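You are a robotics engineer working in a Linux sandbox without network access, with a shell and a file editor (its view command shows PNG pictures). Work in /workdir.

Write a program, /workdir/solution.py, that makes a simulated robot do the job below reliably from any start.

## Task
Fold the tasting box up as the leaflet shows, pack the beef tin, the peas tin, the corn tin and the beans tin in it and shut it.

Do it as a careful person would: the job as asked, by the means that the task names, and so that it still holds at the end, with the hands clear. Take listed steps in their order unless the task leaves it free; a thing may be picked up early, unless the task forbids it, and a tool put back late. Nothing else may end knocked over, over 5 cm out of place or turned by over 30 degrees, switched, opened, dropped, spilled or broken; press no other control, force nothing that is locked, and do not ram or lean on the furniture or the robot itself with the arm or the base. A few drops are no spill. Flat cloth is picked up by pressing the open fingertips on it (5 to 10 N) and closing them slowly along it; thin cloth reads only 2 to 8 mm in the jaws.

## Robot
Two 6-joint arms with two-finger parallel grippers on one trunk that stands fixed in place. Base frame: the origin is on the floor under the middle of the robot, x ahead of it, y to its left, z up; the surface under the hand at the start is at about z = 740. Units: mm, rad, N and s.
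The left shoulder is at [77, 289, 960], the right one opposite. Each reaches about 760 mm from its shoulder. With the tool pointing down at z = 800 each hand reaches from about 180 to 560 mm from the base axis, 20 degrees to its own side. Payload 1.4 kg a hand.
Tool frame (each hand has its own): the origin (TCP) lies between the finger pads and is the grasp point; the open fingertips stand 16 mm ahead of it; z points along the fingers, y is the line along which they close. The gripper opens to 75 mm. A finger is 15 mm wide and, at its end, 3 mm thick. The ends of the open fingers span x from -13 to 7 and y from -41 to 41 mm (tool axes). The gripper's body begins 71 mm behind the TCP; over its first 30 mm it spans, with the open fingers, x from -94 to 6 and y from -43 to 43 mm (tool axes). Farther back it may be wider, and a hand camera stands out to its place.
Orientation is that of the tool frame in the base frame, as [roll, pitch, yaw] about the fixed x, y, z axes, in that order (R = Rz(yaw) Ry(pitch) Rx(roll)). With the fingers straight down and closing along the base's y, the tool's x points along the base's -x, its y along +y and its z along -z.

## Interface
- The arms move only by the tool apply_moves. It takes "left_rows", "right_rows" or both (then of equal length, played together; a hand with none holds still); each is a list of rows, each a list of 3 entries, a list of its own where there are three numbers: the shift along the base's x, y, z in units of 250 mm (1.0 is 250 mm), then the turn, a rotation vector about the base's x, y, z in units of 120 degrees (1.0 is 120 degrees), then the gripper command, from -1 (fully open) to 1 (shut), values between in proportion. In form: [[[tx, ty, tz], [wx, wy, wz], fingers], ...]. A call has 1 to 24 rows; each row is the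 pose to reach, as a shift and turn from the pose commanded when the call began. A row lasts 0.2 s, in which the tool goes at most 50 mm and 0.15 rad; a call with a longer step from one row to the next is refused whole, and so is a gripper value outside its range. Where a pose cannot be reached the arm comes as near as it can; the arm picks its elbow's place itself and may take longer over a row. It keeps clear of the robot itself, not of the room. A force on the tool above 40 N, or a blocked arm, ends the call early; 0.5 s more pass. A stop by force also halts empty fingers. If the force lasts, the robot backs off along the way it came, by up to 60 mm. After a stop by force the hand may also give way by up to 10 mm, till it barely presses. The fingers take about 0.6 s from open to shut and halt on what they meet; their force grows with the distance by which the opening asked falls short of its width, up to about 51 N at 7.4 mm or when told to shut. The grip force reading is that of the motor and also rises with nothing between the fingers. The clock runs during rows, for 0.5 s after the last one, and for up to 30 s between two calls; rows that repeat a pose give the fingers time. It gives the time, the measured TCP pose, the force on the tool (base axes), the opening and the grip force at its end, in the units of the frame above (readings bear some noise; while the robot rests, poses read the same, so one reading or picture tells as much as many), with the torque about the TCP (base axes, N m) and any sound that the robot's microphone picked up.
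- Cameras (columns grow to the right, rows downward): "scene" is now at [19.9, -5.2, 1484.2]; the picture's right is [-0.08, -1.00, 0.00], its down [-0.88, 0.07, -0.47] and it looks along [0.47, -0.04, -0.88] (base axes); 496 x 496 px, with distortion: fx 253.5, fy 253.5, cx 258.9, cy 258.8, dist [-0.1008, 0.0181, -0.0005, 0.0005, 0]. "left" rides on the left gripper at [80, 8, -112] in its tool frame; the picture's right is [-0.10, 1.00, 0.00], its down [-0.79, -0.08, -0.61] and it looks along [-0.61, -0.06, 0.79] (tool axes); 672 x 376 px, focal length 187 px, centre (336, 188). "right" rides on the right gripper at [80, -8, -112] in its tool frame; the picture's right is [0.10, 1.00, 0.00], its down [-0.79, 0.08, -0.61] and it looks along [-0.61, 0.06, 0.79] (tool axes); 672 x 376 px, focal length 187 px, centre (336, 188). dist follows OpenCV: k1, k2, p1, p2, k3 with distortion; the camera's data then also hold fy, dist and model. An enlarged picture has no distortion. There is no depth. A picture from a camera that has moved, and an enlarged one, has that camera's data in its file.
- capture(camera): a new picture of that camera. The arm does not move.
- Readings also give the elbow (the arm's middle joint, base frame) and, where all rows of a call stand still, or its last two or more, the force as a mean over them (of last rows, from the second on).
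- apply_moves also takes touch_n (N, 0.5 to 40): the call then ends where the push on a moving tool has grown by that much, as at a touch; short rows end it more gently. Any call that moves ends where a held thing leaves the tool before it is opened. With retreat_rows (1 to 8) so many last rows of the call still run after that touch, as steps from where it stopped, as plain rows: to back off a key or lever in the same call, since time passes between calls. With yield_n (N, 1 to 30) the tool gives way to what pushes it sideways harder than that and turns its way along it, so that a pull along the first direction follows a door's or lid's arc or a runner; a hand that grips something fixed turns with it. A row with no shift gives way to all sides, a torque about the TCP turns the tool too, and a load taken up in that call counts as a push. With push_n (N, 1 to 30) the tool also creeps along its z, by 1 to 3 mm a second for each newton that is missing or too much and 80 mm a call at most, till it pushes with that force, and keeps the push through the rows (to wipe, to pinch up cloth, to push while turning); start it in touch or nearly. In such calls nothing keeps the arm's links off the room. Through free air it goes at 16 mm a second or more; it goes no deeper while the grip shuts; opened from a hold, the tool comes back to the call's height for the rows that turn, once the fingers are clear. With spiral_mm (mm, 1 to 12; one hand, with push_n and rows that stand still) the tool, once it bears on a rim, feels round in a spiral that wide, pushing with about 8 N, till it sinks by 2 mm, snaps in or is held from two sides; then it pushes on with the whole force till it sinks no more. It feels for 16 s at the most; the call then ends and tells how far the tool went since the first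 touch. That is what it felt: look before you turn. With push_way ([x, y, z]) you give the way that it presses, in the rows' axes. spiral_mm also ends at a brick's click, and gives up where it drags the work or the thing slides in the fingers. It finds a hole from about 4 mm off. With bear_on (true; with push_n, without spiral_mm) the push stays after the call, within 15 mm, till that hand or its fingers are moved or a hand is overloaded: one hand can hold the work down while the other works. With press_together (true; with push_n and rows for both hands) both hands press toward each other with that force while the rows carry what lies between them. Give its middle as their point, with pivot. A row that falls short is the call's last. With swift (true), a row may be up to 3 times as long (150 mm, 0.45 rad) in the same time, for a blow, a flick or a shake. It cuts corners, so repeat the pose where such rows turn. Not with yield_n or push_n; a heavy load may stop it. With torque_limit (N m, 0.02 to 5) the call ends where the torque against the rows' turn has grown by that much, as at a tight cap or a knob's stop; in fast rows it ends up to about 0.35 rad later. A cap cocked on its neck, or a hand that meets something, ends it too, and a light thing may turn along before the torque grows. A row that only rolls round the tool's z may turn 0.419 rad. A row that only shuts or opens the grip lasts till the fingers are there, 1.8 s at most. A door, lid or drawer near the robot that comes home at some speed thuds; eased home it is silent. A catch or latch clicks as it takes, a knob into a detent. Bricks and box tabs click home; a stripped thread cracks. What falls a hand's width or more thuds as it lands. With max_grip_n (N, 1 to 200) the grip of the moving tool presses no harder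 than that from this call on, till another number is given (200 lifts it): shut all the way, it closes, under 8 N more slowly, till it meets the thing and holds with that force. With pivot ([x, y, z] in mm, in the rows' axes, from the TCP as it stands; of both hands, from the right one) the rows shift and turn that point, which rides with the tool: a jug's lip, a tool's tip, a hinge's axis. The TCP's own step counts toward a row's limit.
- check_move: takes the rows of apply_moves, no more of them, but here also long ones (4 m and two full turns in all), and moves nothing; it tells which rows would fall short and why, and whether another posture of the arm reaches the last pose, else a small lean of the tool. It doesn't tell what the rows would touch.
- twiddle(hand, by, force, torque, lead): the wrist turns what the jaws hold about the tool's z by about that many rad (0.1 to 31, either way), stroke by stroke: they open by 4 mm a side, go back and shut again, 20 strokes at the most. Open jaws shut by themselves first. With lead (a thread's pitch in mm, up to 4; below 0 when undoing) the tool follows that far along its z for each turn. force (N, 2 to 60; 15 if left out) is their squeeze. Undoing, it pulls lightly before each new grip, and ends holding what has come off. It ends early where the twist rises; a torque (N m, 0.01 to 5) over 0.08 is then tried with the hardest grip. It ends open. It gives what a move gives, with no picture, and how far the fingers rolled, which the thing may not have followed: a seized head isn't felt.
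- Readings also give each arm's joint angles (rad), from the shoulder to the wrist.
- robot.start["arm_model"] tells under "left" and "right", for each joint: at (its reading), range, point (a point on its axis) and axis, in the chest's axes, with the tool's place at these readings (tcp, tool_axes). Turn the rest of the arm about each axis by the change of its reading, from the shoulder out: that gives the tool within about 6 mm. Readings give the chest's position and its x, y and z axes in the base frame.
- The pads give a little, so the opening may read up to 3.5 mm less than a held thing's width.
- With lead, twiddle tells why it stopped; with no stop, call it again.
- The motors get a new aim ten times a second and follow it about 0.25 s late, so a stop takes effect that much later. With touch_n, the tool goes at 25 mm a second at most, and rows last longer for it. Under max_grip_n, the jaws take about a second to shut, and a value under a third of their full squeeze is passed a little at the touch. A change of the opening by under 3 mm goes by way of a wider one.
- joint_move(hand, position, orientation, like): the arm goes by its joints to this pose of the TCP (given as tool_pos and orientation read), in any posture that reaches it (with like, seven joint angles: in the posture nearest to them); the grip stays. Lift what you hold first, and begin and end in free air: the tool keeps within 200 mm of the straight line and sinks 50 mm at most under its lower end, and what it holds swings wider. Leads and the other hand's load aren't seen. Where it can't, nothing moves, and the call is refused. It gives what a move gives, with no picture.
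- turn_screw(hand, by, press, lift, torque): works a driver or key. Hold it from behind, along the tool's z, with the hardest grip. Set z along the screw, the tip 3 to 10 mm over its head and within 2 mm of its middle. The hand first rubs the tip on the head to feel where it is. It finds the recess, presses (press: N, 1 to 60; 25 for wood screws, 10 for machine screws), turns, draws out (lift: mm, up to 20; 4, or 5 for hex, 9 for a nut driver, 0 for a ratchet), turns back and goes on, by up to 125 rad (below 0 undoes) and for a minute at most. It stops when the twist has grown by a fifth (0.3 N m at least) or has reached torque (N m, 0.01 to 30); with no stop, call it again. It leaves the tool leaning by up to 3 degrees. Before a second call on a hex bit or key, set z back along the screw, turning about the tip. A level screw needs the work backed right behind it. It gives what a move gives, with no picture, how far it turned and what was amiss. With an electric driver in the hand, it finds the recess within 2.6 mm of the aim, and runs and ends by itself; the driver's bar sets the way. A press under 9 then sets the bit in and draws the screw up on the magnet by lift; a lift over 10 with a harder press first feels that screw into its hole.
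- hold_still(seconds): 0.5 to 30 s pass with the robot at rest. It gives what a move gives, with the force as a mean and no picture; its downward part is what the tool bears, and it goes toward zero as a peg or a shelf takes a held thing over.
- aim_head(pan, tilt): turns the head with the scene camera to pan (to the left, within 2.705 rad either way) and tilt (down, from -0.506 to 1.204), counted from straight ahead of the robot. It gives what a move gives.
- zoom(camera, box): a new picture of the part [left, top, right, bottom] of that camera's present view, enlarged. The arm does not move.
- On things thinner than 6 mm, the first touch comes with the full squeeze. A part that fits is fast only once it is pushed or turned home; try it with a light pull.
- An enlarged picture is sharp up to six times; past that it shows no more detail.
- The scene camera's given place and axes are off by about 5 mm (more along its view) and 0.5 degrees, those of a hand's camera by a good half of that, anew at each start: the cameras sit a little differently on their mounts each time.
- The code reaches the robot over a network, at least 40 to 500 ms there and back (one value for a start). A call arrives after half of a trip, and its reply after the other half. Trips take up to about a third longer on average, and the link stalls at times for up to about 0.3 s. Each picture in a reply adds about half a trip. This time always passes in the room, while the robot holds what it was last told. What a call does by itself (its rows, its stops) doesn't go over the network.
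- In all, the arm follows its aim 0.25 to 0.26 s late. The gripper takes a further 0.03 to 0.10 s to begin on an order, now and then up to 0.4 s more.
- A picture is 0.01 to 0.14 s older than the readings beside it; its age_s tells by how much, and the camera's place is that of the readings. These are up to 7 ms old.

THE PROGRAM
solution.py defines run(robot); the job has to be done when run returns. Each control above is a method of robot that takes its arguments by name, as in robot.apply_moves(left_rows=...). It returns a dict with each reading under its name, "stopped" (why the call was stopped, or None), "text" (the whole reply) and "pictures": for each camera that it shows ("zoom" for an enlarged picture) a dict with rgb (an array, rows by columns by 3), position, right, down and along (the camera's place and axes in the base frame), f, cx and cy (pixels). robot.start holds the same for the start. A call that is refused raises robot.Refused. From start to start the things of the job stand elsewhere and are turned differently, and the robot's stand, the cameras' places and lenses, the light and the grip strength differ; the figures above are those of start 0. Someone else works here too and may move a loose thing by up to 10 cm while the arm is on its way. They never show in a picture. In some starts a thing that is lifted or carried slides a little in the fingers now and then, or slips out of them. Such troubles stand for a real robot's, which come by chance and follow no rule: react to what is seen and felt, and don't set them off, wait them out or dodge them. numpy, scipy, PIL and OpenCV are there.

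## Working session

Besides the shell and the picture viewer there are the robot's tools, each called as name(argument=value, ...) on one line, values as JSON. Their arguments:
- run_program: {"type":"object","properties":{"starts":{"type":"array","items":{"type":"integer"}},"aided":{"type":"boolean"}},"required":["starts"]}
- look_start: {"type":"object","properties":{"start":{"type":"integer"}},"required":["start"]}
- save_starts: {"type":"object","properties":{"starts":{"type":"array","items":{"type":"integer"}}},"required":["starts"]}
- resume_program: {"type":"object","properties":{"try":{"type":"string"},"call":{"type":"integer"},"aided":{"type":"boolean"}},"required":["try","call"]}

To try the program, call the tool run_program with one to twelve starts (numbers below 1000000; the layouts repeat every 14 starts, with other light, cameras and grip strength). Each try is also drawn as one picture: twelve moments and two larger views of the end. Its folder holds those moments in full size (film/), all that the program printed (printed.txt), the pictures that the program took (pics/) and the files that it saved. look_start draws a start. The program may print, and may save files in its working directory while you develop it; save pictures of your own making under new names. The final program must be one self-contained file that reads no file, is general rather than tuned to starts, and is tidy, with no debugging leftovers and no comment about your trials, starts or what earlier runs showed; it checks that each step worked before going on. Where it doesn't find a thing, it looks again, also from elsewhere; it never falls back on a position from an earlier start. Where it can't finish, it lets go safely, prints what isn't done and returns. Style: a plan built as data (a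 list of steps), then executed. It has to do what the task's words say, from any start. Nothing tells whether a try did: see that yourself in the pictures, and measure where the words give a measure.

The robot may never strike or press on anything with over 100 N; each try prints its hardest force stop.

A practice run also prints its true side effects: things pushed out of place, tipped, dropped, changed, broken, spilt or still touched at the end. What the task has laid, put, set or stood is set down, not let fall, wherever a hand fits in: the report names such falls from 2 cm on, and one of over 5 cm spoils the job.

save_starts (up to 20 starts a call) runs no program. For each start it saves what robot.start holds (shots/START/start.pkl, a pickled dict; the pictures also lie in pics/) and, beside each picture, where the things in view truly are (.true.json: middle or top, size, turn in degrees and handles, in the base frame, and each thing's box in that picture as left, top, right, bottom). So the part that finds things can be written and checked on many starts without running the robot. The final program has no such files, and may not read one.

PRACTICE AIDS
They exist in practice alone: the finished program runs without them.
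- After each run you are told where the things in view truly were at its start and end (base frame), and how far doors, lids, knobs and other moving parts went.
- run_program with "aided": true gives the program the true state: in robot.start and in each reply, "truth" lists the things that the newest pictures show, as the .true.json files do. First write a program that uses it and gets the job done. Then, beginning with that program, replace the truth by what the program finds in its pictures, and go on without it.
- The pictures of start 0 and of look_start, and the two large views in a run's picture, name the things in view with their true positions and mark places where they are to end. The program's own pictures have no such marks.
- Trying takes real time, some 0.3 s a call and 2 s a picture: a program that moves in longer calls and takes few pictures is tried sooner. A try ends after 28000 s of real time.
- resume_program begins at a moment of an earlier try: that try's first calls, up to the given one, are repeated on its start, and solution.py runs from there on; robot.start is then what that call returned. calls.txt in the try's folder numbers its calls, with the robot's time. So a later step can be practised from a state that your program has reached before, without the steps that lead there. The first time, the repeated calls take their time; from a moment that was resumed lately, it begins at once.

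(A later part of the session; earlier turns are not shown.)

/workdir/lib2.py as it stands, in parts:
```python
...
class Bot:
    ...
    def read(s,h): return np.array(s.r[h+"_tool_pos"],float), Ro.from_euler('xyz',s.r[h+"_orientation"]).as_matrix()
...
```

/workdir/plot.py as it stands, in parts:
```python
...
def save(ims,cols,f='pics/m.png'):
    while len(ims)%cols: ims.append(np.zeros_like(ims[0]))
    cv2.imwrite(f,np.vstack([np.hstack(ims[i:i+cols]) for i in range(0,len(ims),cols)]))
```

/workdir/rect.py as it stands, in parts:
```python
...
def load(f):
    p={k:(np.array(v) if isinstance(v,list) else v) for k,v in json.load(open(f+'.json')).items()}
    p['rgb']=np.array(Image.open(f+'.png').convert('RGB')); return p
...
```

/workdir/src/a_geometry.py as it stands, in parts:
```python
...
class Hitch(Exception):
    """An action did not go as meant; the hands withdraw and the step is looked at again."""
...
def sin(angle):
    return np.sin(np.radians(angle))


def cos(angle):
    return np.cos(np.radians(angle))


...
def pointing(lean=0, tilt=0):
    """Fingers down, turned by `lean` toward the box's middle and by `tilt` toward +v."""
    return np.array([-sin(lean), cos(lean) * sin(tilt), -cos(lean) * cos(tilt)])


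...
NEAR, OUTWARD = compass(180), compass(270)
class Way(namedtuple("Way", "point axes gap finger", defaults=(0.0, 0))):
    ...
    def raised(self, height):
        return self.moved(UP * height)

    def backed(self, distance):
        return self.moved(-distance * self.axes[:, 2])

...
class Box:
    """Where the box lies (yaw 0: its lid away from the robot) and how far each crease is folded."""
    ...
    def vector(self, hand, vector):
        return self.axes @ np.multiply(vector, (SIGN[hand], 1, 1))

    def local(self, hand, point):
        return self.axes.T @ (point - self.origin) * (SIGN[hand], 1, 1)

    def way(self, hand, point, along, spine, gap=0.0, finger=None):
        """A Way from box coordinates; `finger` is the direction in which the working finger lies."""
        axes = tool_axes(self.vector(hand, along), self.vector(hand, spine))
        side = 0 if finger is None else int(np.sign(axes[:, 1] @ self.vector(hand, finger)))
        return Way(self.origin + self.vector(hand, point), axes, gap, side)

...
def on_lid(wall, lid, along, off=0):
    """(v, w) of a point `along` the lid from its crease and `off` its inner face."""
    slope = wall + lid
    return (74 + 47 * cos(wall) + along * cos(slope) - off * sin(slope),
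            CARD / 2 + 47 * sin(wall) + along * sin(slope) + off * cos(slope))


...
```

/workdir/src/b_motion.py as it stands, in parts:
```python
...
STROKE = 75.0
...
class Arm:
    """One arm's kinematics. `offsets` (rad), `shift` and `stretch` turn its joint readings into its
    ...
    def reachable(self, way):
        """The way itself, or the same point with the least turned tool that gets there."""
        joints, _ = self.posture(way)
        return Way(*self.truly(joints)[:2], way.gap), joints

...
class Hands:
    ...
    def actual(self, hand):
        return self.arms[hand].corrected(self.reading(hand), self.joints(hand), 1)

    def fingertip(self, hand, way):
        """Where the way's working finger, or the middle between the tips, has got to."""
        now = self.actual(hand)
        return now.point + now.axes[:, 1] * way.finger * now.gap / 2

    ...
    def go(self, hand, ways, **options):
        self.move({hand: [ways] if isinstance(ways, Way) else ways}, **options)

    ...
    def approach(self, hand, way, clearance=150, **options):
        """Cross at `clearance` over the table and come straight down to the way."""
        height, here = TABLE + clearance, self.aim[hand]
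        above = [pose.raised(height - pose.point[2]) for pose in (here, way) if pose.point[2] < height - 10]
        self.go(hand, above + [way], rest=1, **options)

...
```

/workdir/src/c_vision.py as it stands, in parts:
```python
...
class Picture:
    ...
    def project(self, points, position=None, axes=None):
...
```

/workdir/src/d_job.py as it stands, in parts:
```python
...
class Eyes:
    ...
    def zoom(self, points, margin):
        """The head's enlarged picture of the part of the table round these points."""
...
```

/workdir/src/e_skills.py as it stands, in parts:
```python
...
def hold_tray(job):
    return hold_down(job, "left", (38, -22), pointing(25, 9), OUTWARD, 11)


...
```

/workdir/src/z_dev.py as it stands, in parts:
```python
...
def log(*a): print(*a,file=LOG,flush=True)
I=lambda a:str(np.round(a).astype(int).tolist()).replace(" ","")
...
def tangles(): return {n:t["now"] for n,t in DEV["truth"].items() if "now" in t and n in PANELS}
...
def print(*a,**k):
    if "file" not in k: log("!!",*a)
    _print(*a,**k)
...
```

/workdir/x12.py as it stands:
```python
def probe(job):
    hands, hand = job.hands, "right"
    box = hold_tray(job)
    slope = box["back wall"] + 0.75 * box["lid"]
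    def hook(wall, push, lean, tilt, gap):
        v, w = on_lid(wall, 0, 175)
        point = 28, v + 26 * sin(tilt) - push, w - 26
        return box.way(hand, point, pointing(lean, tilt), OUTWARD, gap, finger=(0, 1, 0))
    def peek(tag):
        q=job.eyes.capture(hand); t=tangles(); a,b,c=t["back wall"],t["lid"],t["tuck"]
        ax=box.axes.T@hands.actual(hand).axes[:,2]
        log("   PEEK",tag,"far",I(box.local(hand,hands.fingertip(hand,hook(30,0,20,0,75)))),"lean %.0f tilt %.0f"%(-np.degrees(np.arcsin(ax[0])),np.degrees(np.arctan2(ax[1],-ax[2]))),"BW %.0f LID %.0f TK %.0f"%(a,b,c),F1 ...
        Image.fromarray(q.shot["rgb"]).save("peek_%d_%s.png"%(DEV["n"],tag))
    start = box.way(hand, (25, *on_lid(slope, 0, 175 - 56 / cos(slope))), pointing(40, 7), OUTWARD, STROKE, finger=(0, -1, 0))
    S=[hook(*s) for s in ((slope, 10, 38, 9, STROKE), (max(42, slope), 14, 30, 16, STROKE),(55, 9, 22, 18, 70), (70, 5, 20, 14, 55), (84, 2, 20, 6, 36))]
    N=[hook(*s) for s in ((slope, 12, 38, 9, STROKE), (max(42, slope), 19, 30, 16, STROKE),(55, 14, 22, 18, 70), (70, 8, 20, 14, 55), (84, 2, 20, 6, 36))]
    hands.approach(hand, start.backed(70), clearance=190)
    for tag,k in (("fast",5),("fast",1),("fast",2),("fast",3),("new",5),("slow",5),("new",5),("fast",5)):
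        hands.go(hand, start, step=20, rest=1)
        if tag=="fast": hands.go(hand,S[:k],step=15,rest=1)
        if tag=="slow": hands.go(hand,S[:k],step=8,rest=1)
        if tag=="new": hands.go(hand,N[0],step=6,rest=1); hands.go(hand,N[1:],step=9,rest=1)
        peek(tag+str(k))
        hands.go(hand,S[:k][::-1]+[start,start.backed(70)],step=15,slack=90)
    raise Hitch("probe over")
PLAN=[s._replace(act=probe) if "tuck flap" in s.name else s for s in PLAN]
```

resume_program(try="087_start101", call=556, aided=true)

```text
start 101: the program ran to its end; ended at 1101 s after 49 calls; force stops 0; side effects: none; picture: runs/088_start101/film.png
truly, at the start (base frame, mm): tasting box middle [362.0, 69.0, 741.0], turned -96.0 degrees; beef tin middle [397.0, 423.0, 750.0], turned -14.0 degrees; tasting box inside top [364.0, 69.0, 743.0], turned -96.0 degrees; peas tin middle [481.0, 334.0, 750.0], turned -24.0 degrees; corn tin middle [393.0, -199.0, 750.0], turned 69.0 degrees; beans tin middle [522.0, -176.0, 750.0], turned -7.0 degrees; tasting box right front ear middle [252.0, -30.0, 741.0], turned to -0.0 degrees (shut 90.0, open 0.0); tasting box right side middle [351.0, -41.0, 741.0], turned to 0.0 degrees (shut 90.0, open 0.0); tasting box front wall middle [265.0, 79.0, 741.0], turned to -0.0 degrees (shut 90.0, open 0.0); tasting box wall top middle [238.0, 81.0, 741.0], turned to -0.0 degrees (shut 90.0, open 0.0); tasting box inner wall middle [212.0, 84.0, 741.0], turned to -0.0 degrees (shut 90.0, open 0.0); tasting box right back ear middle [448.0, -50.0, 741.0], turned to 0.0 degrees (shut 90.0, open 0.0); tasting box left front ear middle [274.0, 188.0, 741.0], turned to -0.0 degrees (shut 90.0, open 0.0); tasting box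 left side middle [374.0, 178.0, 741.0], turned to 0.0 degrees (shut 90.0, open 0.0); tasting box back wall middle [460.0, 59.0, 741.0], turned to -0.0 degrees (shut 90.0, open 0.0); tasting box left back ear middle [470.0, 168.0, 741.0], turned to 0.0 degrees (shut 90.0, open 0.0)
truly, at the end (base frame, mm): tasting box middle [350.0, -16.0, 741.0], turned -96.0 degrees; beef tin middle [397.0, 423.0, 750.0], turned -14.0 degrees; tasting box inside top [352.0, -16.0, 743.0], turned -96.0 degrees; peas tin middle [481.0, 334.0, 750.0], turned -24.0 degrees; corn tin middle [389.0, -236.0, 750.0], turned 62.0 degrees; beans tin middle [504.0, -250.0, 750.0], turned -14.0 degrees; cup bracket middle [559.0, -555.0, 744.0], turned -90.0 degrees; tasting box right side middle [341.0, -102.0, 765.0], turned to 89.2 degrees (shut 90.0, open 0.0); catch beaker middle [616.0, -440.0, 779.0], turned -90.0 degrees; tasting box right front ear middle [273.0, -66.0, 765.0], turned to 89.6 degrees (shut 90.0, open 0.0); tasting box left side middle [359.0, 70.0, 765.0], turned to 89.0 degrees (shut 90.0, open 0.0); tasting box left front ear middle [286.0, 49.0, 766.0], turned to 89.6 degrees (shut 90.0, open 0.0); tasting box right back ear middle [413.0, -84.0, 765.0], turned to 92.4 degrees (shut 90.0, open 0.0); tasting box right lid wing middle [519.0, -116.0, 802.0], turned to 91.5 degrees (shut 90.0, open 0.0)
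truly, parts that move: tasting box right front ear turns from 90 (shut) to 0 (open) degrees: -0 at the start, -24.7 to 133.5 on the way, 89.6 at the end; tasting box right side turns from 90 (shut) to 0 (open) degrees: 0 at the start, 0 to 145.5 on the way, 89.2 at the end; tasting box front wall turns from 90 (shut) to 0 (open) degrees: -0 at the start, -0 to 90.6 on the way, 89.4 at the end; tasting box wall top turns from 90 (shut) to 0 (open) degrees: -0 at the start, -0 to 89.7 on the way, 85.5 at the end; tasting box inner wall turns from 90 (shut) to 0 (open) degrees: -0 at the start, -0 to 110.6 on the way, 93.6 at the end; tasting box right back ear turns from 90 (shut) to 0 (open) degrees: 0 at the start, -24.7 to 167.1 on the way, 92.4 at the end; tasting box left front ear turns from 90 (shut) to 0 (open) degrees: -0 at the start, -41.5 to 134.4 on the way, 89.6 at the end; tasting box left side turns from 90 (shut) to 0 (open) degrees: 0 at the start, -0.1 to 150.4 on the way, 89 at the end
fold the tuck flap: probe over
```

```bash
cd /workdir; grep -v "^spent\|^END" runs/088_start101/log.txt | cut -c1-130 | head -50
```

```text
=== fold the tuck flap (call 559, 1449 s real, 987 s robot)
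=== raise the back wall (call 559, 1449 s real, 987 s robot)
[560] hold_down:1091 l p[-40,-24,61] e[-2,-2,1] F[-1,0,2] o0 | RS=89 LS=89 RFE=90 LFE=90 LBE=91 RBE=92 WT=86 IW=94 FW=89 BW=30 box
[561] hold_down:1092 l p[-40,-23,17] e[-2,-1,2] F[0,0,2] o0 |
[562] hold_down:1093 l p[-41,-24,3] e[-3,-2,-12] F[-6,-6,24] o0 |
[563] SEE [345.5,-3.5,0.6] d[-6.5,0.5,-0.4] mis0.4 WT=90/86 1s
[564] probe:1913 r p[73,247,133] e[3,2,1] F[2,-6,0] o75 | BW=28 RW=92
[565] probe:1915 r p[26,249,81] e[1,-3,1] F[0,1,0] o75 |
[566] probe:1916 r p[29,83,192] e[1,3,-3] F[0,0,-2] o36 |
   PEEK fast5 far [28,101,194] lean 19 tilt 6 BW 29 LID -1 TK 0 [0.7,0.5,1.3,1.0,1.4,-1.0]
[568] probe:1920 r p[71,247,127] e[1,2,-5] F[0,0,-1] o74 | BW=24 box[351,-7,-1]
[569] probe:1915 r p[26,249,79] e[1,-3,0] F[1,-4,-1] o74 | LID=-2
[570] probe:1916 r p[28,227,71] e[0,-2,-1] F[-1,7,0] o74 |
   PEEK fast1 far [28,263,76] lean 38 tilt 8 BW 24 LID -2 TK 0 [0.4,1.0,1.0,0.7,1.0,-1.1]
[572] probe:1920 r p[71,248,129] e[1,3,-4] F[0,1,-1] o74 |
[573] probe:1915 r p[25,250,81] e[0,-2,2] F[2,-6,0] o74 |
[574] probe:1916 r p[28,195,111] e[0,-2,-3] F[-2,5,-1] o74 |
   PEEK fast2 far [28,230,121] lean 30 tilt 15 BW 25 LID -1 TK 0 [0.5,0.7,1.3,0.6,1.2,-1.1]
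[576] probe:1920 r p[70,248,129] e[0,3,-4] F[0,2,-2] o74 | box[351,-9,-2]
[577] probe:1915 r p[26,249,75] e[0,-2,-4] F[-2,7,-1] o74 |
[578] probe:1916 r p[26,172,147] e[-2,4,0] F[-2,5,1] o70 | BW=27
   PEEK fast3 far [26,205,158] lean 23 tilt 18 BW 27 LID -2 TK 0 [0.6,0.6,1.3,0.6,1.4,-1.1]
[580] probe:1920 r p[71,249,131] e[1,4,-1] F[1,-4,0] o75 | BW=23 box[351,-11,-3]
[581] probe:1915 r p[24,250,81] e[-1,-2,2] F[2,-7,1] o75 |
[582] probe:1918 r p[28,225,69] e[0,-2,-3] F[-2,7,-1] o75 |
[583] probe:1918 r p[29,84,192] e[1,4,-2] F[2,0,-1] o36 |
   PEEK new5 far [29,101,194] lean 19 tilt 7 BW 22 LID -2 TK 0 [0.6,0.5,1.3,1.0,1.4,-0.9]
[585] probe:1920 r p[69,249,128] e[-1,3,-4] F[0,0,-1] o74 |
[586] probe:1915 r p[25,250,81] e[0,-2,2] F[2,-7,-1] o74 |
[587] probe:1917 r p[26,128,177] e[-2,3,-1] F[-1,1,-2] o54 |
[588] probe:1917 r p[28,83,191] e[0,3,-3] F[-2,2,0] o36 | box[351,-13,-4]
   PEEK slow5 far [28,101,193] lean 20 tilt 7 BW 23 LID -2 TK 0 [0.7,0.5,1.3,1.0,1.4,-0.9]
[590] probe:1920 r p[71,248,127] e[1,3,-5] F[-1,0,-2] o74 |
[591] probe:1915 r p[25,251,81] e[0,-1,2] F[3,-7,0] o74 |
[592] probe:1918 r p[29,225,69] e[1,-2,-3] F[-2,7,-1] o74 | LW=99
[593] probe:1918 r p[29,83,192] e[1,2,-3] F[0,2,-2] o36 |
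   PEEK new5 far [29,100,194] lean 20 tilt 7 BW 22 LID -2 TK 0 [0.6,0.5,1.3,1.0,1.4,-0.9]
[595] probe:1920 r p[70,248,127] e[0,3,-5] F[-1,1,-2] o73 | box[350,-15,-5]
[596] probe:1915 r p[24,249,81] e[-1,-3,2] F[2,-5,-1] o73 |
[597] probe:1916 r p[29,83,192] e[1,3,-3] F[0,2,-2] o36 | BW=27
   PEEK fast5 far [29,101,194] lean 20 tilt 6 BW 27 LID -2 TK 0 [0.6,0.5,1.3,1.0,1.4,-1.0]
[599] probe:1920 r p[71,247,129] e[1,1,-3] F[0,-2,-2] o74 |
!! fold the tuck flap: probe over
[600] free_hand:1681 r p[87,245,205] e[1,2,-5] F[-1,7,0] o74 | BW=23
[601] free_hand:1683 l p[-43,-24,78] e[8,3,-5] F[0,-1,-2] o0 |
[602] park:435 l p[-430,-88,174] e[4,3,-6] F[1,-3,-1] o0 r p[425,-99,180] e[0,1,0] F[2,2,1] o74 |
[605] SEE [343.5,-15.8,-6.5] d[-6.5,0.2,-0.5] mis0.2 WT=90/86 BW=20/23 TK=47/0 RW=97/92 2s
stopped for practice
```

```bash
cd /workdir; ls runs/088_start101/*.png; python3 -c "
from PIL import Image
import glob
fs=sorted(glob.glob('runs/088_start101/peek*'))[1:4]+['runs/087_start101/peek_566_start.png']+sorted(glob.glob('runs/087_start106/peek*start*'))+sorted(glob.glob('runs/087_start59/peek*start*'))[:1]
im=Image.new('RGB',(600*2,300*3))
for i,f in enumerate(fs): im.paste(Image.open(f).crop((220,90,460,210)).resize((600,300),Image.LANCZOS),(600*(i%2),300*(i//2)))
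im.save('v.png')"; python3 - <<'EOF'
import pickle
for s in (101,59,106,107,57,61):
    f=open('/workdir/runs/087_start%d/state.pkl'%s,'rb'); 
    try:
        while 1:
            st=pickle.load(f)
            if 'tuck' in st['step']: print(s,st['box'][0].round(1),{k:round(st['box'][1][k],1) for k in ('back wall','lid','tuck')})
    except EOFError: pass
EOF
```

```text
runs/088_start101/film.png
runs/088_start101/peek_567_fast5.png
runs/088_start101/peek_571_fast1.png
runs/088_start101/peek_575_fast2.png
runs/088_start101/peek_579_fast3.png
runs/088_start101/peek_584_new5.png
runs/088_start101/peek_589_slow5.png
runs/088_start101/peek_594_new5.png
runs/088_start101/peek_598_fast5.png
101 [345.5  -4.    0.8] {'back wall': np.float64(27.4), 'lid': 0.0, 'tuck': 0.0}
59 [345.2  -5.5   1.2] {'back wall': np.float64(29.6), 'lid': 0.0, 'tuck': 0.0}
106 [343.5  -9.    1.2] {'back wall': np.float64(27.0), 'lid': 0.0, 'tuck': 0.0}
107 [ 3.61e+02 -2.50e+00 -2.00e-01] {'back wall': np.float64(30.2), 'lid': 0.0, 'tuck': 0.0}
57 [336.8  10.8   6.1] {'back wall': np.float64(29.2), 'lid': 0.0, 'tuck': 0.0}
61 [3.392e+02 5.200e+00 1.000e-01] {'back wall': np.float64(26.6), 'lid': 0.0, 'tuck': 0.0}
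```

View /workdir/v.png

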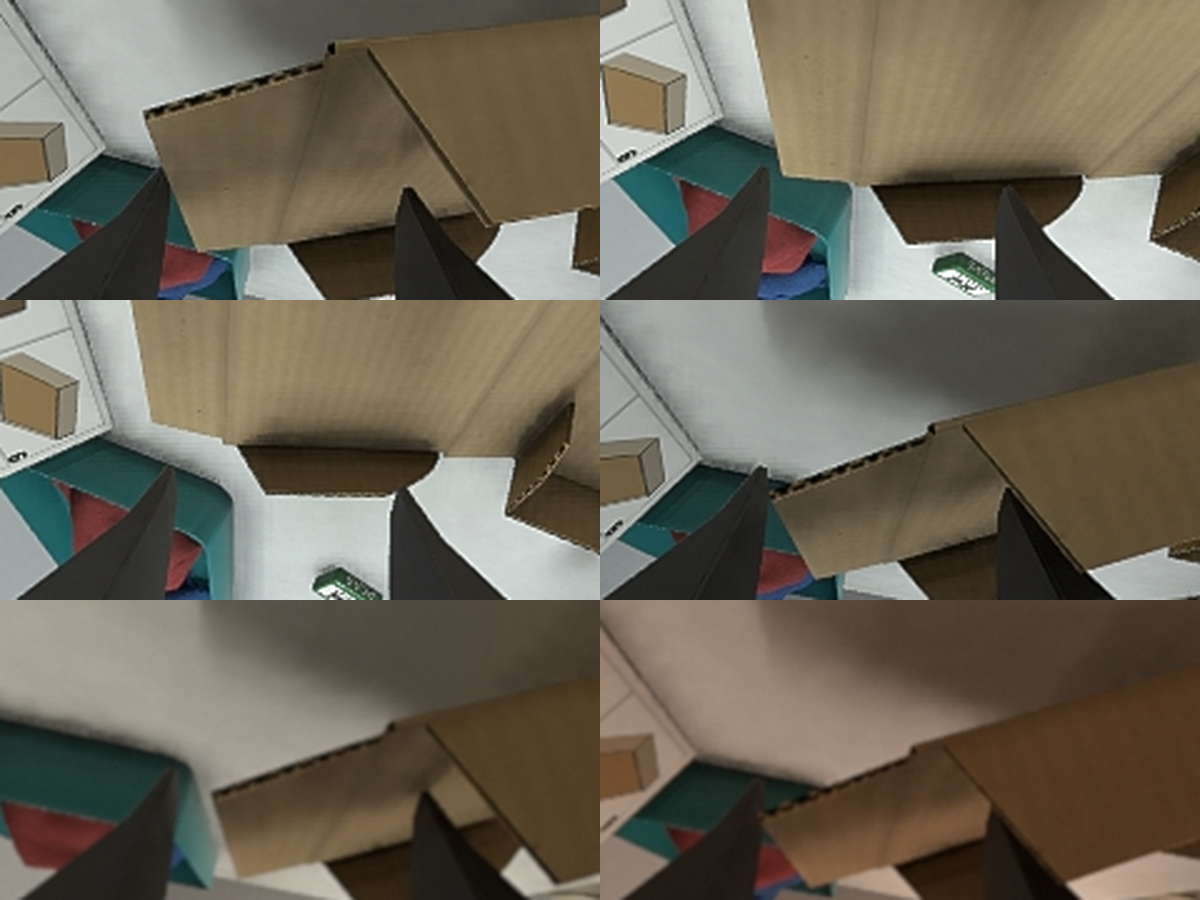

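```bash
cd /workdir; cat > t20.py <<'EOF'
from off import *
import pickle
st=pickle.load(open('runs/087_start101/state.pkl','rb'))
arm=Arm(st['model']['right'],np.array([-0.1,0.1,959.9]))
for pose in ((340,0,0),(352,-5,0),(361,0,0),(372,10,3),(340,25,7),(370,20,6)):
  for slope in (27,):
    box=Box(*pose); out=''
    tip=on_lid(slope,0,175)
    for d,lean,tilt in ((56,40,7),(44,40,7),(36,40,7),(28,40,7),(20,40,7)):
        w=box.way('right',(25,*on_lid(slope,0,175-d/cos(slope))),pointing(lean,tilt),OUTWARD,STROKE,finger=(0,-1,0))
        r,q=arm.reachable(w); far=box.local('right',r.point-r.axes[:,1]*w.finger*37.5); ax=box.axes.T@r.axes[:,2]
        out+=' | d%d far(%.0f,%+.0f,%+.0f) t%.0f l%.0f'%(d,far[0],far[1]-tip[0],far[2]-tip[1],np.degrees(np.arctan2(ax[1],-ax[2])),-np.degrees(np.arcsin(ax[0])))
    print(pose,out)
EOF
python3 t20.py; grep -h "SEE" runs/08[137]_start*/log.txt | head -0; for f in runs/08[137]_start*/log.txt; do echo -n "${f:5:12} "; grep -A8 -m1 "=== fold the tuck" $f | grep -m1 SEE | cut -c1-60; done
```

```text
(340, 0, 0)  | d56 far(25,+18,-19) t7 l40 | d44 far(27,+30,-11) t10 l41 | d36 far(28,+38,-5) t12 l41 | d28 far(29,+45,+1) t15 l42 | d20 far(30,+53,+7) t17 l42
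(352, -5, 0)  | d56 far(26,+18,-17) t10 l41 | d44 far(28,+30,-9) t13 l41 | d36 far(29,+37,-3) t15 l42 | d28 far(31,+45,+3) t17 l42 | d20 far(32,+52,+9) t20 l43
(361, 0, 0)  | d56 far(28,+18,-15) t12 l41 | d44 far(30,+29,-7) t15 l42 | d36 far(31,+36,-1) t18 l42 | d28 far(32,+44,+5) t20 l43 | d20 far(33,+51,+11) t22 l43
(372, 10, 3)  | d56 far(31,+16,-10) t19 l42 | d44 far(33,+27,-2) t22 l43 | d36 far(34,+35,+4) t24 l43 | d28 far(36,+42,+10) t27 l43 | d20 far(37,+49,+16) t29 l44
(340, 25, 7)  | d56 far(30,+17,-12) t16 l42 | d44 far(32,+28,-4) t19 l42 | d36 far(33,+35,+2) t21 l43 | d28 far(34,+43,+8) t24 l43 | d20 far(35,+50,+13) t26 l43
(370, 20, 6)  | d56 far(33,+15,-8) t22 l43 | d44 far(35,+26,+1) t25 l43 | d36 far(36,+33,+7) t28 l43 | d28 far(38,+41,+12) t30 l44 | d20 far(39,+48,+18) t33 l44
081_start56/ [934] SEE [344.0,-4.5,-0.3] d[3.0,5.5,-0.3] mis0.3 RW=97/91 
081_start57/ 081_start58/ [954] SEE [342.8,-0.5,-0.3] d[-1.2,0.5,-0.3] mis0.3 RW=98/91
081_start59/ [939] SEE [345.5,-7.5,0.6] d[-7.5,2.5,-0.4] mis0.4 RW=99/92 
081_start61/ [945] SEE [344.0,-4.5,0.9] d[-1.0,-0.5,-0.1] mis0.3 LID=0/9 
081_start63/ [934] SEE [349.5,1.5,-0.3] d[-2.5,-6.5,-0.3] mis0.1 RW=96/92
081_start64/ [974] SEE [342.5,-4.2,0.6] d[-1.5,6.8,-0.4] mis0.3 RW=99/91 
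081_start65/ [925] SEE [362.8,0.5,0.9] d[-6.2,4.5,-0.1] mis0.2  2s
081_start66/ [937] SEE [345.2,-2.8,0.6] d[-4.8,0.2,-0.4] mis0.3 RW=97/91 
081_start67/ [908] SEE [346.0,0.2,-0.1] d[-2.0,-1.8,-0.1] mis0.3 RW=99/91
081_start68/ [972] SEE [347.0,-2.8,1.3] d[-1.0,4.2,-0.7] mis0.3 RW=102/91
081_start69/ [951] SEE [346.5,-3.8,1.1] d[-3.5,2.2,-0.9] mis0.4 RW=97/91 
083_start70/ [561] SEE [344.2,-3.2,0.4] d[1.2,5.8,-0.6] mis0.3 RW=98/91 2
083_start71/ 083_start72/ [557] SEE [346.0,-2.0,1.4] d[-3.0,-3.0,-0.6] mis0.3 RW=97/92
083_start74/ [588] SEE [348.8,-2.0,2.2] d[-11.2,2.0,-0.8] mis0.2 RW=98/92
083_start75/ 083_start76/ [542] SEE [349.2,-2.0,1.6] d[-3.8,-11.0,-0.4] mis0.3 LID=0/7
083_start80/ [575] SEE [340.8,-4.5,-0.3] d[-6.2,-0.5,-0.3] mis0.3 RW=98/9
083_start82/ [630] SEE [331.0,1.2,7.4] d[-1.0,4.2,-0.6] mis0.4 RW=98/92 2
087_start101 [560] SEE [345.5,-3.5,0.6] d[-6.5,0.5,-0.4] mis0.4 WT=90/86 
087_start106 [576] SEE [343.8,-8.2,1.0] d[2.8,4.8,-1.0] mis0.4 RW=99/91 2
087_start107 [553] SEE [360.8,-2.5,-0.2] d[-0.2,-1.5,-0.2] mis0.3 RW=95/9
087_start57/ [681] SEE [336.8,11.5,5.9] d[-3.2,-6.5,-0.1] mis0.4 RW=97/91
087_start59/ [557] SEE [345.2,-4.8,1.0] d[-6.8,3.2,-1.0] mis0.4 RW=96/92 
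087_start61/ [557] SEE [339.2,5.2,0.1] d[-1.8,-0.8,0.1] mis0.2 WT=90/76 I
```

```bash
cd /workdir; ls runs/087_start101/pics | grep right | tail -34 | tr '\n' ' '; f=$(ls runs/087_start101/pics/*right.json | tail -11 | head -4); for g in $f; do echo $g; python3 -c "
import json,sys
d=json.load(open('$g')); print({k:v for k,v in d.items() if k in('position','right','down','along','age_s','time')})"; done; cat off.py
```

```text
474_right.json 474_right.png 618_right.json 618_right.png 621_right.json 621_right.png 624_right.json 624_right.png 629_right.json 629_right.png 644_right.json 644_right.png 647_right.json 647_right.png 650_right.json 650_right.png 653_right.json 653_right.png 656_right.json 656_right.png 659_right.json 659_right.png 662_right.json 662_right.png 665_right.json 665_right.png 668_right.json 668_right.png 671_right.json 671_right.png 674_right.json 674_right.png 679_right.json 679_right.png runs/087_start101/pics/647_right.json
{'position': [610.2, -160.5, 884.7], 'right': [-0.9555, -0.0987, -0.278], 'down': [-0.2925, 0.1936, 0.9365], 'along': [-0.0386, 0.9762, -0.2138], 'age_s': 0.025}
runs/087_start101/pics/650_right.json
{'position': [581.3, -162.8, 875.5], 'right': [-0.954, -0.1, -0.2825], 'down': [-0.2984, 0.2277, 0.9269], 'along': [-0.0284, 0.9686, -0.2471], 'age_s': 0.047}
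runs/087_start101/pics/653_right.json
{'position': [572.0, -156.1, 915.3], 'right': [-0.9101, -0.0981, -0.4025], 'down': [-0.4133, 0.2813, 0.866], 'along': [0.0284, 0.9546, -0.2966], 'age_s': 0.025}
runs/087_start101/pics/656_right.json
{'position': [546.8, -152.6, 945.0], 'right': [-0.8856, -0.0945, -0.4547], 'down': [-0.4574, 0.3471, 0.8188], 'along': [0.0805, 0.933, -0.3506], 'age_s': 0.037}
# offline helpers
import pickle,glob,numpy as np,cv2
src=''.join(open(f).read() for f in sorted(glob.glob('/workdir/src/[a-y]_*.py')))
exec(src,globals())
np.set_printoptions(precision=1,suppress=True,linewidth=170)
def recs(path,kinds=None):
    out=[]
    with open(path,'rb') as f:
        while True:
            try: r=pickle.load(f)
            except EOFError: break
            if kinds is None or r['kind'] in kinds: out.append(r)
    return out
def pic(d):
    p=Picture({**d['shot'],'rgb':cv2.imdecode(d['jpg'],1)}); p.colours-=d['white']; p.position,p.axes=d['position'],d['axes']
    p.clear=np.unpackbits(d['clear'])[:p.brightness.size].reshape(p.brightness.shape).astype(np.float32); p.camera=d['camera']; p.shot=d['shot']; return p
def tpose(r):
    b=r['truth']['tasting box']; return np.array([*b['centre'][:2],(b['yaw']+270)%360-180])
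def tangles(r): return {n:t['now'] for n,t in r['truth'].items() if 'now' in t and n in PANELS}
def overlay(p,b,colour=(0,0,255)):
    im=np.ascontiguousarray(p.shot_rgb if hasattr(p,'shot_rgb') else np.clip(p.rgb,0,255).astype(np.uint8))
    card,_=draw_box(p,b); cs,_=cv2.findContours(np.uint8(card>127),cv2.RETR_LIST,cv2.CHAIN_APPROX_NONE)
    im[p.clear==0]//=2; cv2.drawContours(im,cs,-1,colour,1); return im
def show(ims,path='pics/m.png'):
    from PIL import Image
    h=max(i.shape[0] for i in ims); Image.fromarray(np.hstack([np.pad(i if i.ndim==3 else np.dstack([i]*3),((0,h-i.shape[0]),(0,4),(0,0))) for i in ims])).save(path)
```

```bash
cd /workdir; ls runs/087_start101/pics | grep zoom.png | tail -14 | tr '\n' ' '; python3 -c "
from PIL import Image
import glob
fs=sorted(glob.glob('runs/087_start101/pics/*zoom.png'))[-12:-9]
im=Image.new('RGB',(496*3,496))
for i,f in enumerate(fs): im.paste(Image.open(f).resize((496,496)),(496*i,0))
im.save('v.png')"
```

```text
642_zoom.png 645_zoom.png 648_zoom.png 651_zoom.png 654_zoom.png 657_zoom.png 660_zoom.png 663_zoom.png 666_zoom.png 669_zoom.png 672_zoom.png 675_zoom.png 680_zoom.png 696_zoom.png 
```

View /workdir/v.png

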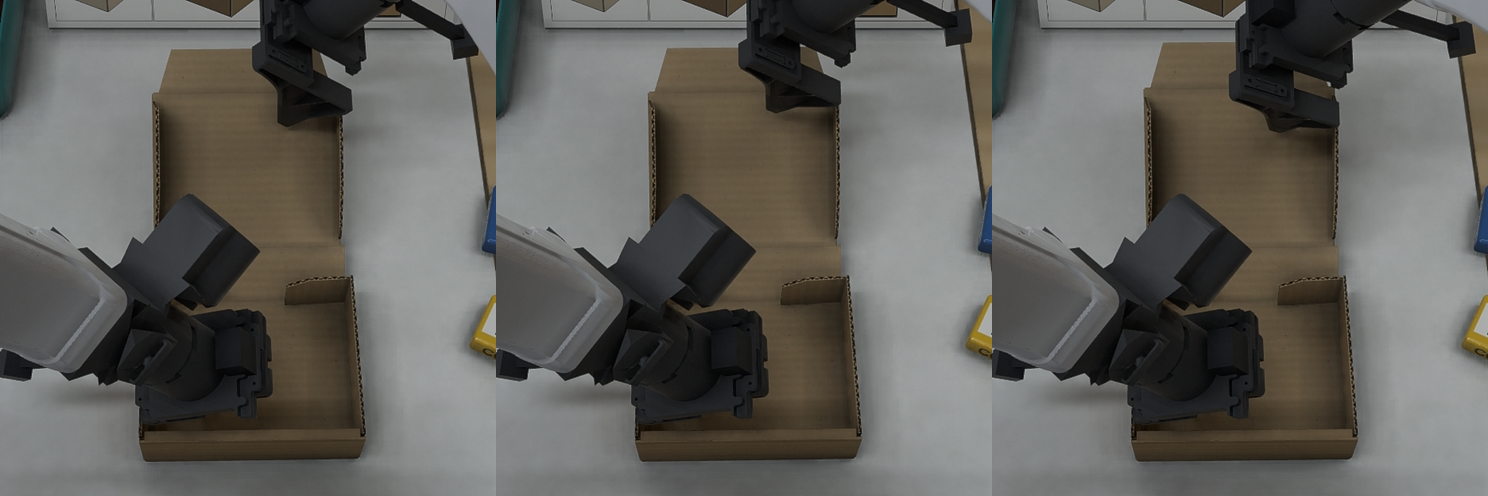

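```bash
cd /workdir; ls runs/088_start101/film; python3 -c "
from PIL import Image
import glob
fs=sorted(glob.glob('runs/088_start101/film/*.png'))
print(Image.open(fs[0]).size)
im=Image.open('runs/088_start101/film.png'); print(im.size); im.thumbnail((1400,1400)); im.save('v.png')"
```

```text
00_0s.png
01_34s.png
02_88s.png
03_127s.png
04_178s.png
05_280s.png
06_394s.png
07_610s.png
08_716s.png
09_837s.png
10_987s.png
11_1101s.png
(640, 400)
(1280, 1000)
```

View /workdir/v.png

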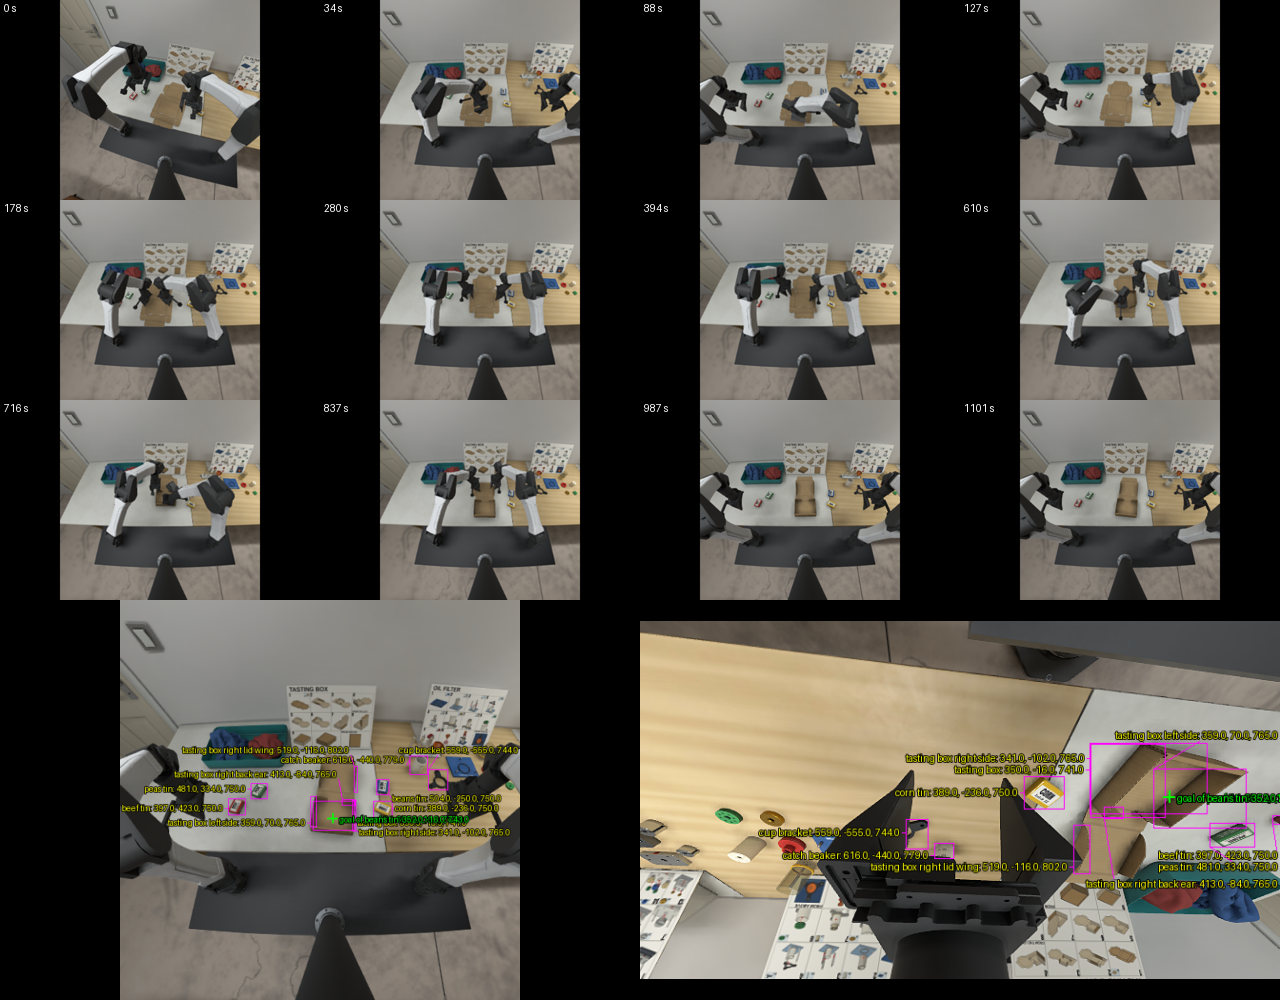

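```bash
cd /workdir; grep -n "def project" -A8 src/c_vision.py; grep -n "def zoom" -A14 src/d_job.py; cat > x13.py <<'EOF'
def probe(job):
    hands, hand = job.hands, "right"
    box = hold_tray(job)
    slope = box["back wall"] + 0.75 * box["lid"]
    def hook(wall, push, lean, tilt, gap):
        v, w = on_lid(wall, 0, 175)
        point = 28, v + 26 * sin(tilt) - push, w - 26
        return box.way(hand, point, pointing(lean, tilt), OUTWARD, gap, finger=(0, 1, 0))
    ims=[]
    def peek(tag):
        now=hands.actual(hand)
        q=job.eyes.zoom("scene",np.array([box.origin+box.vector(hand,p) for p in ((-20,150,60),(190,150,60),(190,320,200),(-20,320,200))])); t=tangles()
        im=np.ascontiguousarray(q.shot["rgb"]).copy()
        for p in ((0,37.5,0),(0,-37.5,0),(80,-8,-128)):
            cv2.circle(im,tuple(int(x) for x in np.ravel(q.project(np.array([now.point+now.axes@p])))[:2]),4,(255,0,0),-1)
        ims.append(cv2.resize(im,(330,330),interpolation=cv2.INTER_AREA))
        log("   PEEK",tag,"far",I(box.local(hand,hands.fingertip(hand,hook(30,0,20,0,75)))),"BW %.0f"%t["back wall"],hands.reply["right_joint angles"],hands.reply["right_elbow"],hands.reply["right_torque"])
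    start = box.way(hand, (25, *on_lid(slope, 0, 175 - 56 / cos(slope))), pointing(40, 7), OUTWARD, STROKE, finger=(0, -1, 0))
    S=[start,hook(slope,-5,39,8,75),hook(slope, 10, 38, 9, STROKE),hook(35,12,34,12,75)]
    hands.approach(hand, start.backed(70), clearance=190)
    for up in (55,0):
        hands.go(hand,start.backed(70),step=20)
        for k,w in enumerate(S):
            hands.go(hand,w.raised(up),step=15,rest=1); peek("%d_%d"%(up,k))
    Image.fromarray(np.vstack([np.hstack(ims[:4]),np.hstack(ims[4:])])).save("peeks.png")
    raise SystemExit
PLAN=[s._replace(act=probe) if "tuck flap" in s.name else s for s in PLAN]
EOF
```

```text
17:    def project(self, points, position=None, axes=None):
18-        position, axes = (self.position, self.axes) if position is None else (position, axes)
19-        rays = (points - position) @ axes
20-        plane = rays[..., :2] / np.maximum(rays[..., 2:], 1.0)
21-        if self.distortion is not None:
22-            k1, k2, p1, p2, k3 = self.distortion
23-            x, y, r = plane[..., 0], plane[..., 1], (plane ** 2).sum(axis=-1)
24-            scale = 1 + k1 * r + k2 * r ** 2 + k3 * r ** 3
25-            plane = np.stack([x * scale + 2 * p1 * x * y + p2 * (r + 2 * x * x),
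26:    def zoom(self, points, margin):
27-        """The head's enlarged picture of the part of the table round these points."""
28-        pixels = self.overview.project(points.reshape(-1, 3))
29-        low, high = pixels.min(axis=0), pixels.max(axis=0)
30-        half = (high - low).max() / 2 + margin * self.overview.scale(points.reshape(-1, 3).mean(axis=0))
31-        size = self.overview.brightness.shape[0]
32-        half = int(np.clip(half, size / 12, size / 2))
33-        left, top = np.clip((low + high) / 2 - half, 0, size - 2 * half).astype(int).tolist()
34-        reply = self.hands.call("zoom", camera="scene", box=[left, top, left + 2 * half, top + 2 * half])
35-        return self.placed("scene", reply["pictures"]["zoom"])
36-
37-    def placed(self, camera, shot):
38-        picture = Picture(shot)
39-        picture.colours -= self.whites.setdefault(camera, picture.white())
40-        if camera == "scene":
```

```bash
cd /workdir; python3 - <<'EOF'
s=open('x13.py').read()
s=s.replace('job.eyes.zoom("scene",np.array([box.origin+box.vector(hand,p) for p in ((-20,150,60),(190,150,60),(190,320,200),(-20,320,200))]))','job.eyes.zoom(np.array([box.origin+box.vector(hand,p) for p in ((-20,150,60),(190,150,60),(190,320,200),(-20,320,200))]),10)')
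s=s.replace('raise SystemExit','raise Hitch("probe over")')
open('x13.py','w').write(s)
EOF
./mk.py TRIES=1 STOP_AFTER="'tuck'" exp=x13.py "resume=087_start101:tuck"
```

```text
resume at call 556 fold the tuck flap
```

resume_program(try="087_start101", call=556, aided=true)

```text
start 101: the program ran to its end; ended at 1025 s after 32 calls; force stops 0; side effects: none; picture: runs/089_start101/film.png
truly, at the start (base frame, mm): tasting box middle [362.0, 69.0, 741.0], turned -96.0 degrees; beef tin middle [397.0, 423.0, 750.0], turned -14.0 degrees; tasting box inside top [364.0, 69.0, 743.0], turned -96.0 degrees; peas tin middle [481.0, 334.0, 750.0], turned -24.0 degrees; corn tin middle [393.0, -199.0, 750.0], turned 69.0 degrees; beans tin middle [522.0, -176.0, 750.0], turned -7.0 degrees; tasting box right front ear middle [252.0, -30.0, 741.0], turned to -0.0 degrees (shut 90.0, open 0.0); tasting box right side middle [351.0, -41.0, 741.0], turned to 0.0 degrees (shut 90.0, open 0.0); tasting box front wall middle [265.0, 79.0, 741.0], turned to -0.0 degrees (shut 90.0, open 0.0); tasting box wall top middle [238.0, 81.0, 741.0], turned to -0.0 degrees (shut 90.0, open 0.0); tasting box inner wall middle [212.0, 84.0, 741.0], turned to -0.0 degrees (shut 90.0, open 0.0); tasting box right back ear middle [448.0, -50.0, 741.0], turned to 0.0 degrees (shut 90.0, open 0.0); tasting box left front ear middle [274.0, 188.0, 741.0], turned to -0.0 degrees (shut 90.0, open 0.0); tasting box left side middle [374.0, 178.0, 741.0], turned to 0.0 degrees (shut 90.0, open 0.0); tasting box back wall middle [460.0, 59.0, 741.0], turned to -0.0 degrees (shut 90.0, open 0.0); tasting box left back ear middle [470.0, 168.0, 741.0], turned to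 0.0 degrees (shut 90.0, open 0.0)
truly, at the end (base frame, mm): tasting box middle [353.0, -5.0, 741.0], turned -89.0 degrees; beef tin middle [397.0, 423.0, 750.0], turned -14.0 degrees; tasting box inside top [354.0, -5.0, 743.0], turned -89.0 degrees; peas tin middle [481.0, 334.0, 750.0], turned -24.0 degrees; corn tin middle [389.0, -236.0, 750.0], turned 62.0 degrees; beans tin middle [504.0, -250.0, 750.0], turned -14.0 degrees; cup bracket middle [559.0, -555.0, 744.0], turned -90.0 degrees; catch beaker middle [616.0, -440.0, 779.0], turned -90.0 degrees; tasting box right side middle [354.0, -92.0, 765.0], turned to 89.3 degrees (shut 90.0, open 0.0); tasting box left side middle [351.0, 82.0, 765.0], turned to 89.0 degrees (shut 90.0, open 0.0); tasting box right back ear middle [423.0, -64.0, 765.0], turned to 92.5 degrees (shut 90.0, open 0.0); tasting box left back ear middle [422.0, 56.0, 765.0], turned to 90.6 degrees (shut 90.0, open 0.0)
truly, parts that move: tasting box right front ear turns from 90 (shut) to 0 (open) degrees: -0 at the start, -0 to -0 on the way, -0 at the end; tasting box right side turns from 90 (shut) to 0 (open) degrees: 0 at the start, 0 to 89.4 on the way, 89.3 at the end; tasting box front wall turns from 90 (shut) to 0 (open) degrees: -0 at the start, -0 to 89.4 on the way, 89.4 at the end; tasting box wall top turns from 90 (shut) to 0 (open) degrees: -0 at the start, -0 to 85.6 on the way, 85.6 at the end; tasting box inner wall turns from 90 (shut) to 0 (open) degrees: -0 at the start, -0 to 93.5 on the way, 93.5 at the end; tasting box right back ear turns from 90 (shut) to 0 (open) degrees: 0 at the start, 0 to 92.5 on the way, 92.5 at the end; tasting box left front ear turns from 90 (shut) to 0 (open) degrees: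 -0 at the start, -0 to -0 on the way, -0 at the end; tasting box left side turns from 90 (shut) to 0 (open) degrees: 0 at the start, 0 to 89 on the way, 89 at the end
fold the tuck flap: probe over
```

```bash
cd /workdir; grep "probe:\|PEEK" runs/089_start101/log.txt | cut -c1-150
```

```text
[564] probe:1916 r p[73,245,131] e[3,-1,-1] F[1,-4,-1] o75 | BW=28 RW=92
[565] probe:1918 r p[73,246,134] e[3,1,2] F[2,-8,-2] o75 |
[566] probe:1920 r p[26,248,138] e[0,-3,2] F[3,-8,-1] o75 |
   PEEK 55_0 far [27,285,144] BW 28 [0.368, 1.07, 0.0, 0.613, 0.93, 0.983, -1.14] [294.4, -207.6, 1086.6] [0.02, 0.01, 0.01]
[568] probe:1920 r p[27,242,128] e[-1,-1,1] F[2,-5,-2] o75 |
   PEEK 55_1 far [27,279,134] BW 28 [0.377, 1.075, 0.0, 0.623, 0.944, 1.002, -1.147] [292.3, -204.1, 1083.7] [0.06, -0.02, 0.01]
[570] probe:1920 r p[29,223,124] e[1,-6,-2] F[-2,7,1] o75 |
   PEEK 55_2 far [29,260,129] BW 28 [0.394, 0.963, 0.0, 0.838, 0.86, 1.028, -1.145] [281.3, -211.3, 1110.8] [0.04, 0.02, 0.03]
[572] probe:1920 r p[28,210,146] e[0,-3,-4] F[-1,6,2] o75 |
   PEEK 55_3 far [28,247,153] BW 28 [0.436, 0.838, 0.0, 0.974, 0.813, 1.129, -1.134] [254.9, -212.8, 1134.5] [-0.02, 0.01, 0.02]
[574] probe:1918 r p[70,254,137] e[0,9,5] F[1,-5,-1] o75 |
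[575] probe:1920 r p[26,251,81] e[1,-1,2] F[0,1,1] o75 |
   PEEK 0_0 far [26,288,86] BW 27 [0.368, 1.183, 0.0, 0.6, 0.887, 0.981, -1.164] [307.0, -203.1, 1059.9] [0.02, 0.02, 0.05]
[577] probe:1920 r p[29,240,71] e[1,-4,-2] F[-2,6,0] o75 |
   PEEK 0_1 far [29,277,75] BW 27 [0.375, 1.098, 0.0, 0.803, 0.773, 1.0, -1.162] [297.4, -206.5, 1080.4] [-0.01, 0.07, 0.05]
[579] probe:1920 r p[28,238,75] e[0,9,3] F[-1,8,1] o75 | BW=26 TK=4
   PEEK 0_2 far [28,274,82] BW 26 [0.389, 0.997, 0.0, 0.993, 0.621, 1.038, -1.161] [281.6, -208.0, 1103.5] [0.03, 0.17, 0.09]
[581] probe:1920 r p[29,224,98] e[1,10,3] F[-1,8,0] o75 | BW=34 TK=1
   PEEK 0_3 far [29,260,107] BW 34 [0.429, 0.866, 0.0, 1.131, 0.583, 1.145, -1.145] [262.4, -206.3, 1130.1] [0.04, -0.02, 0.0]
```

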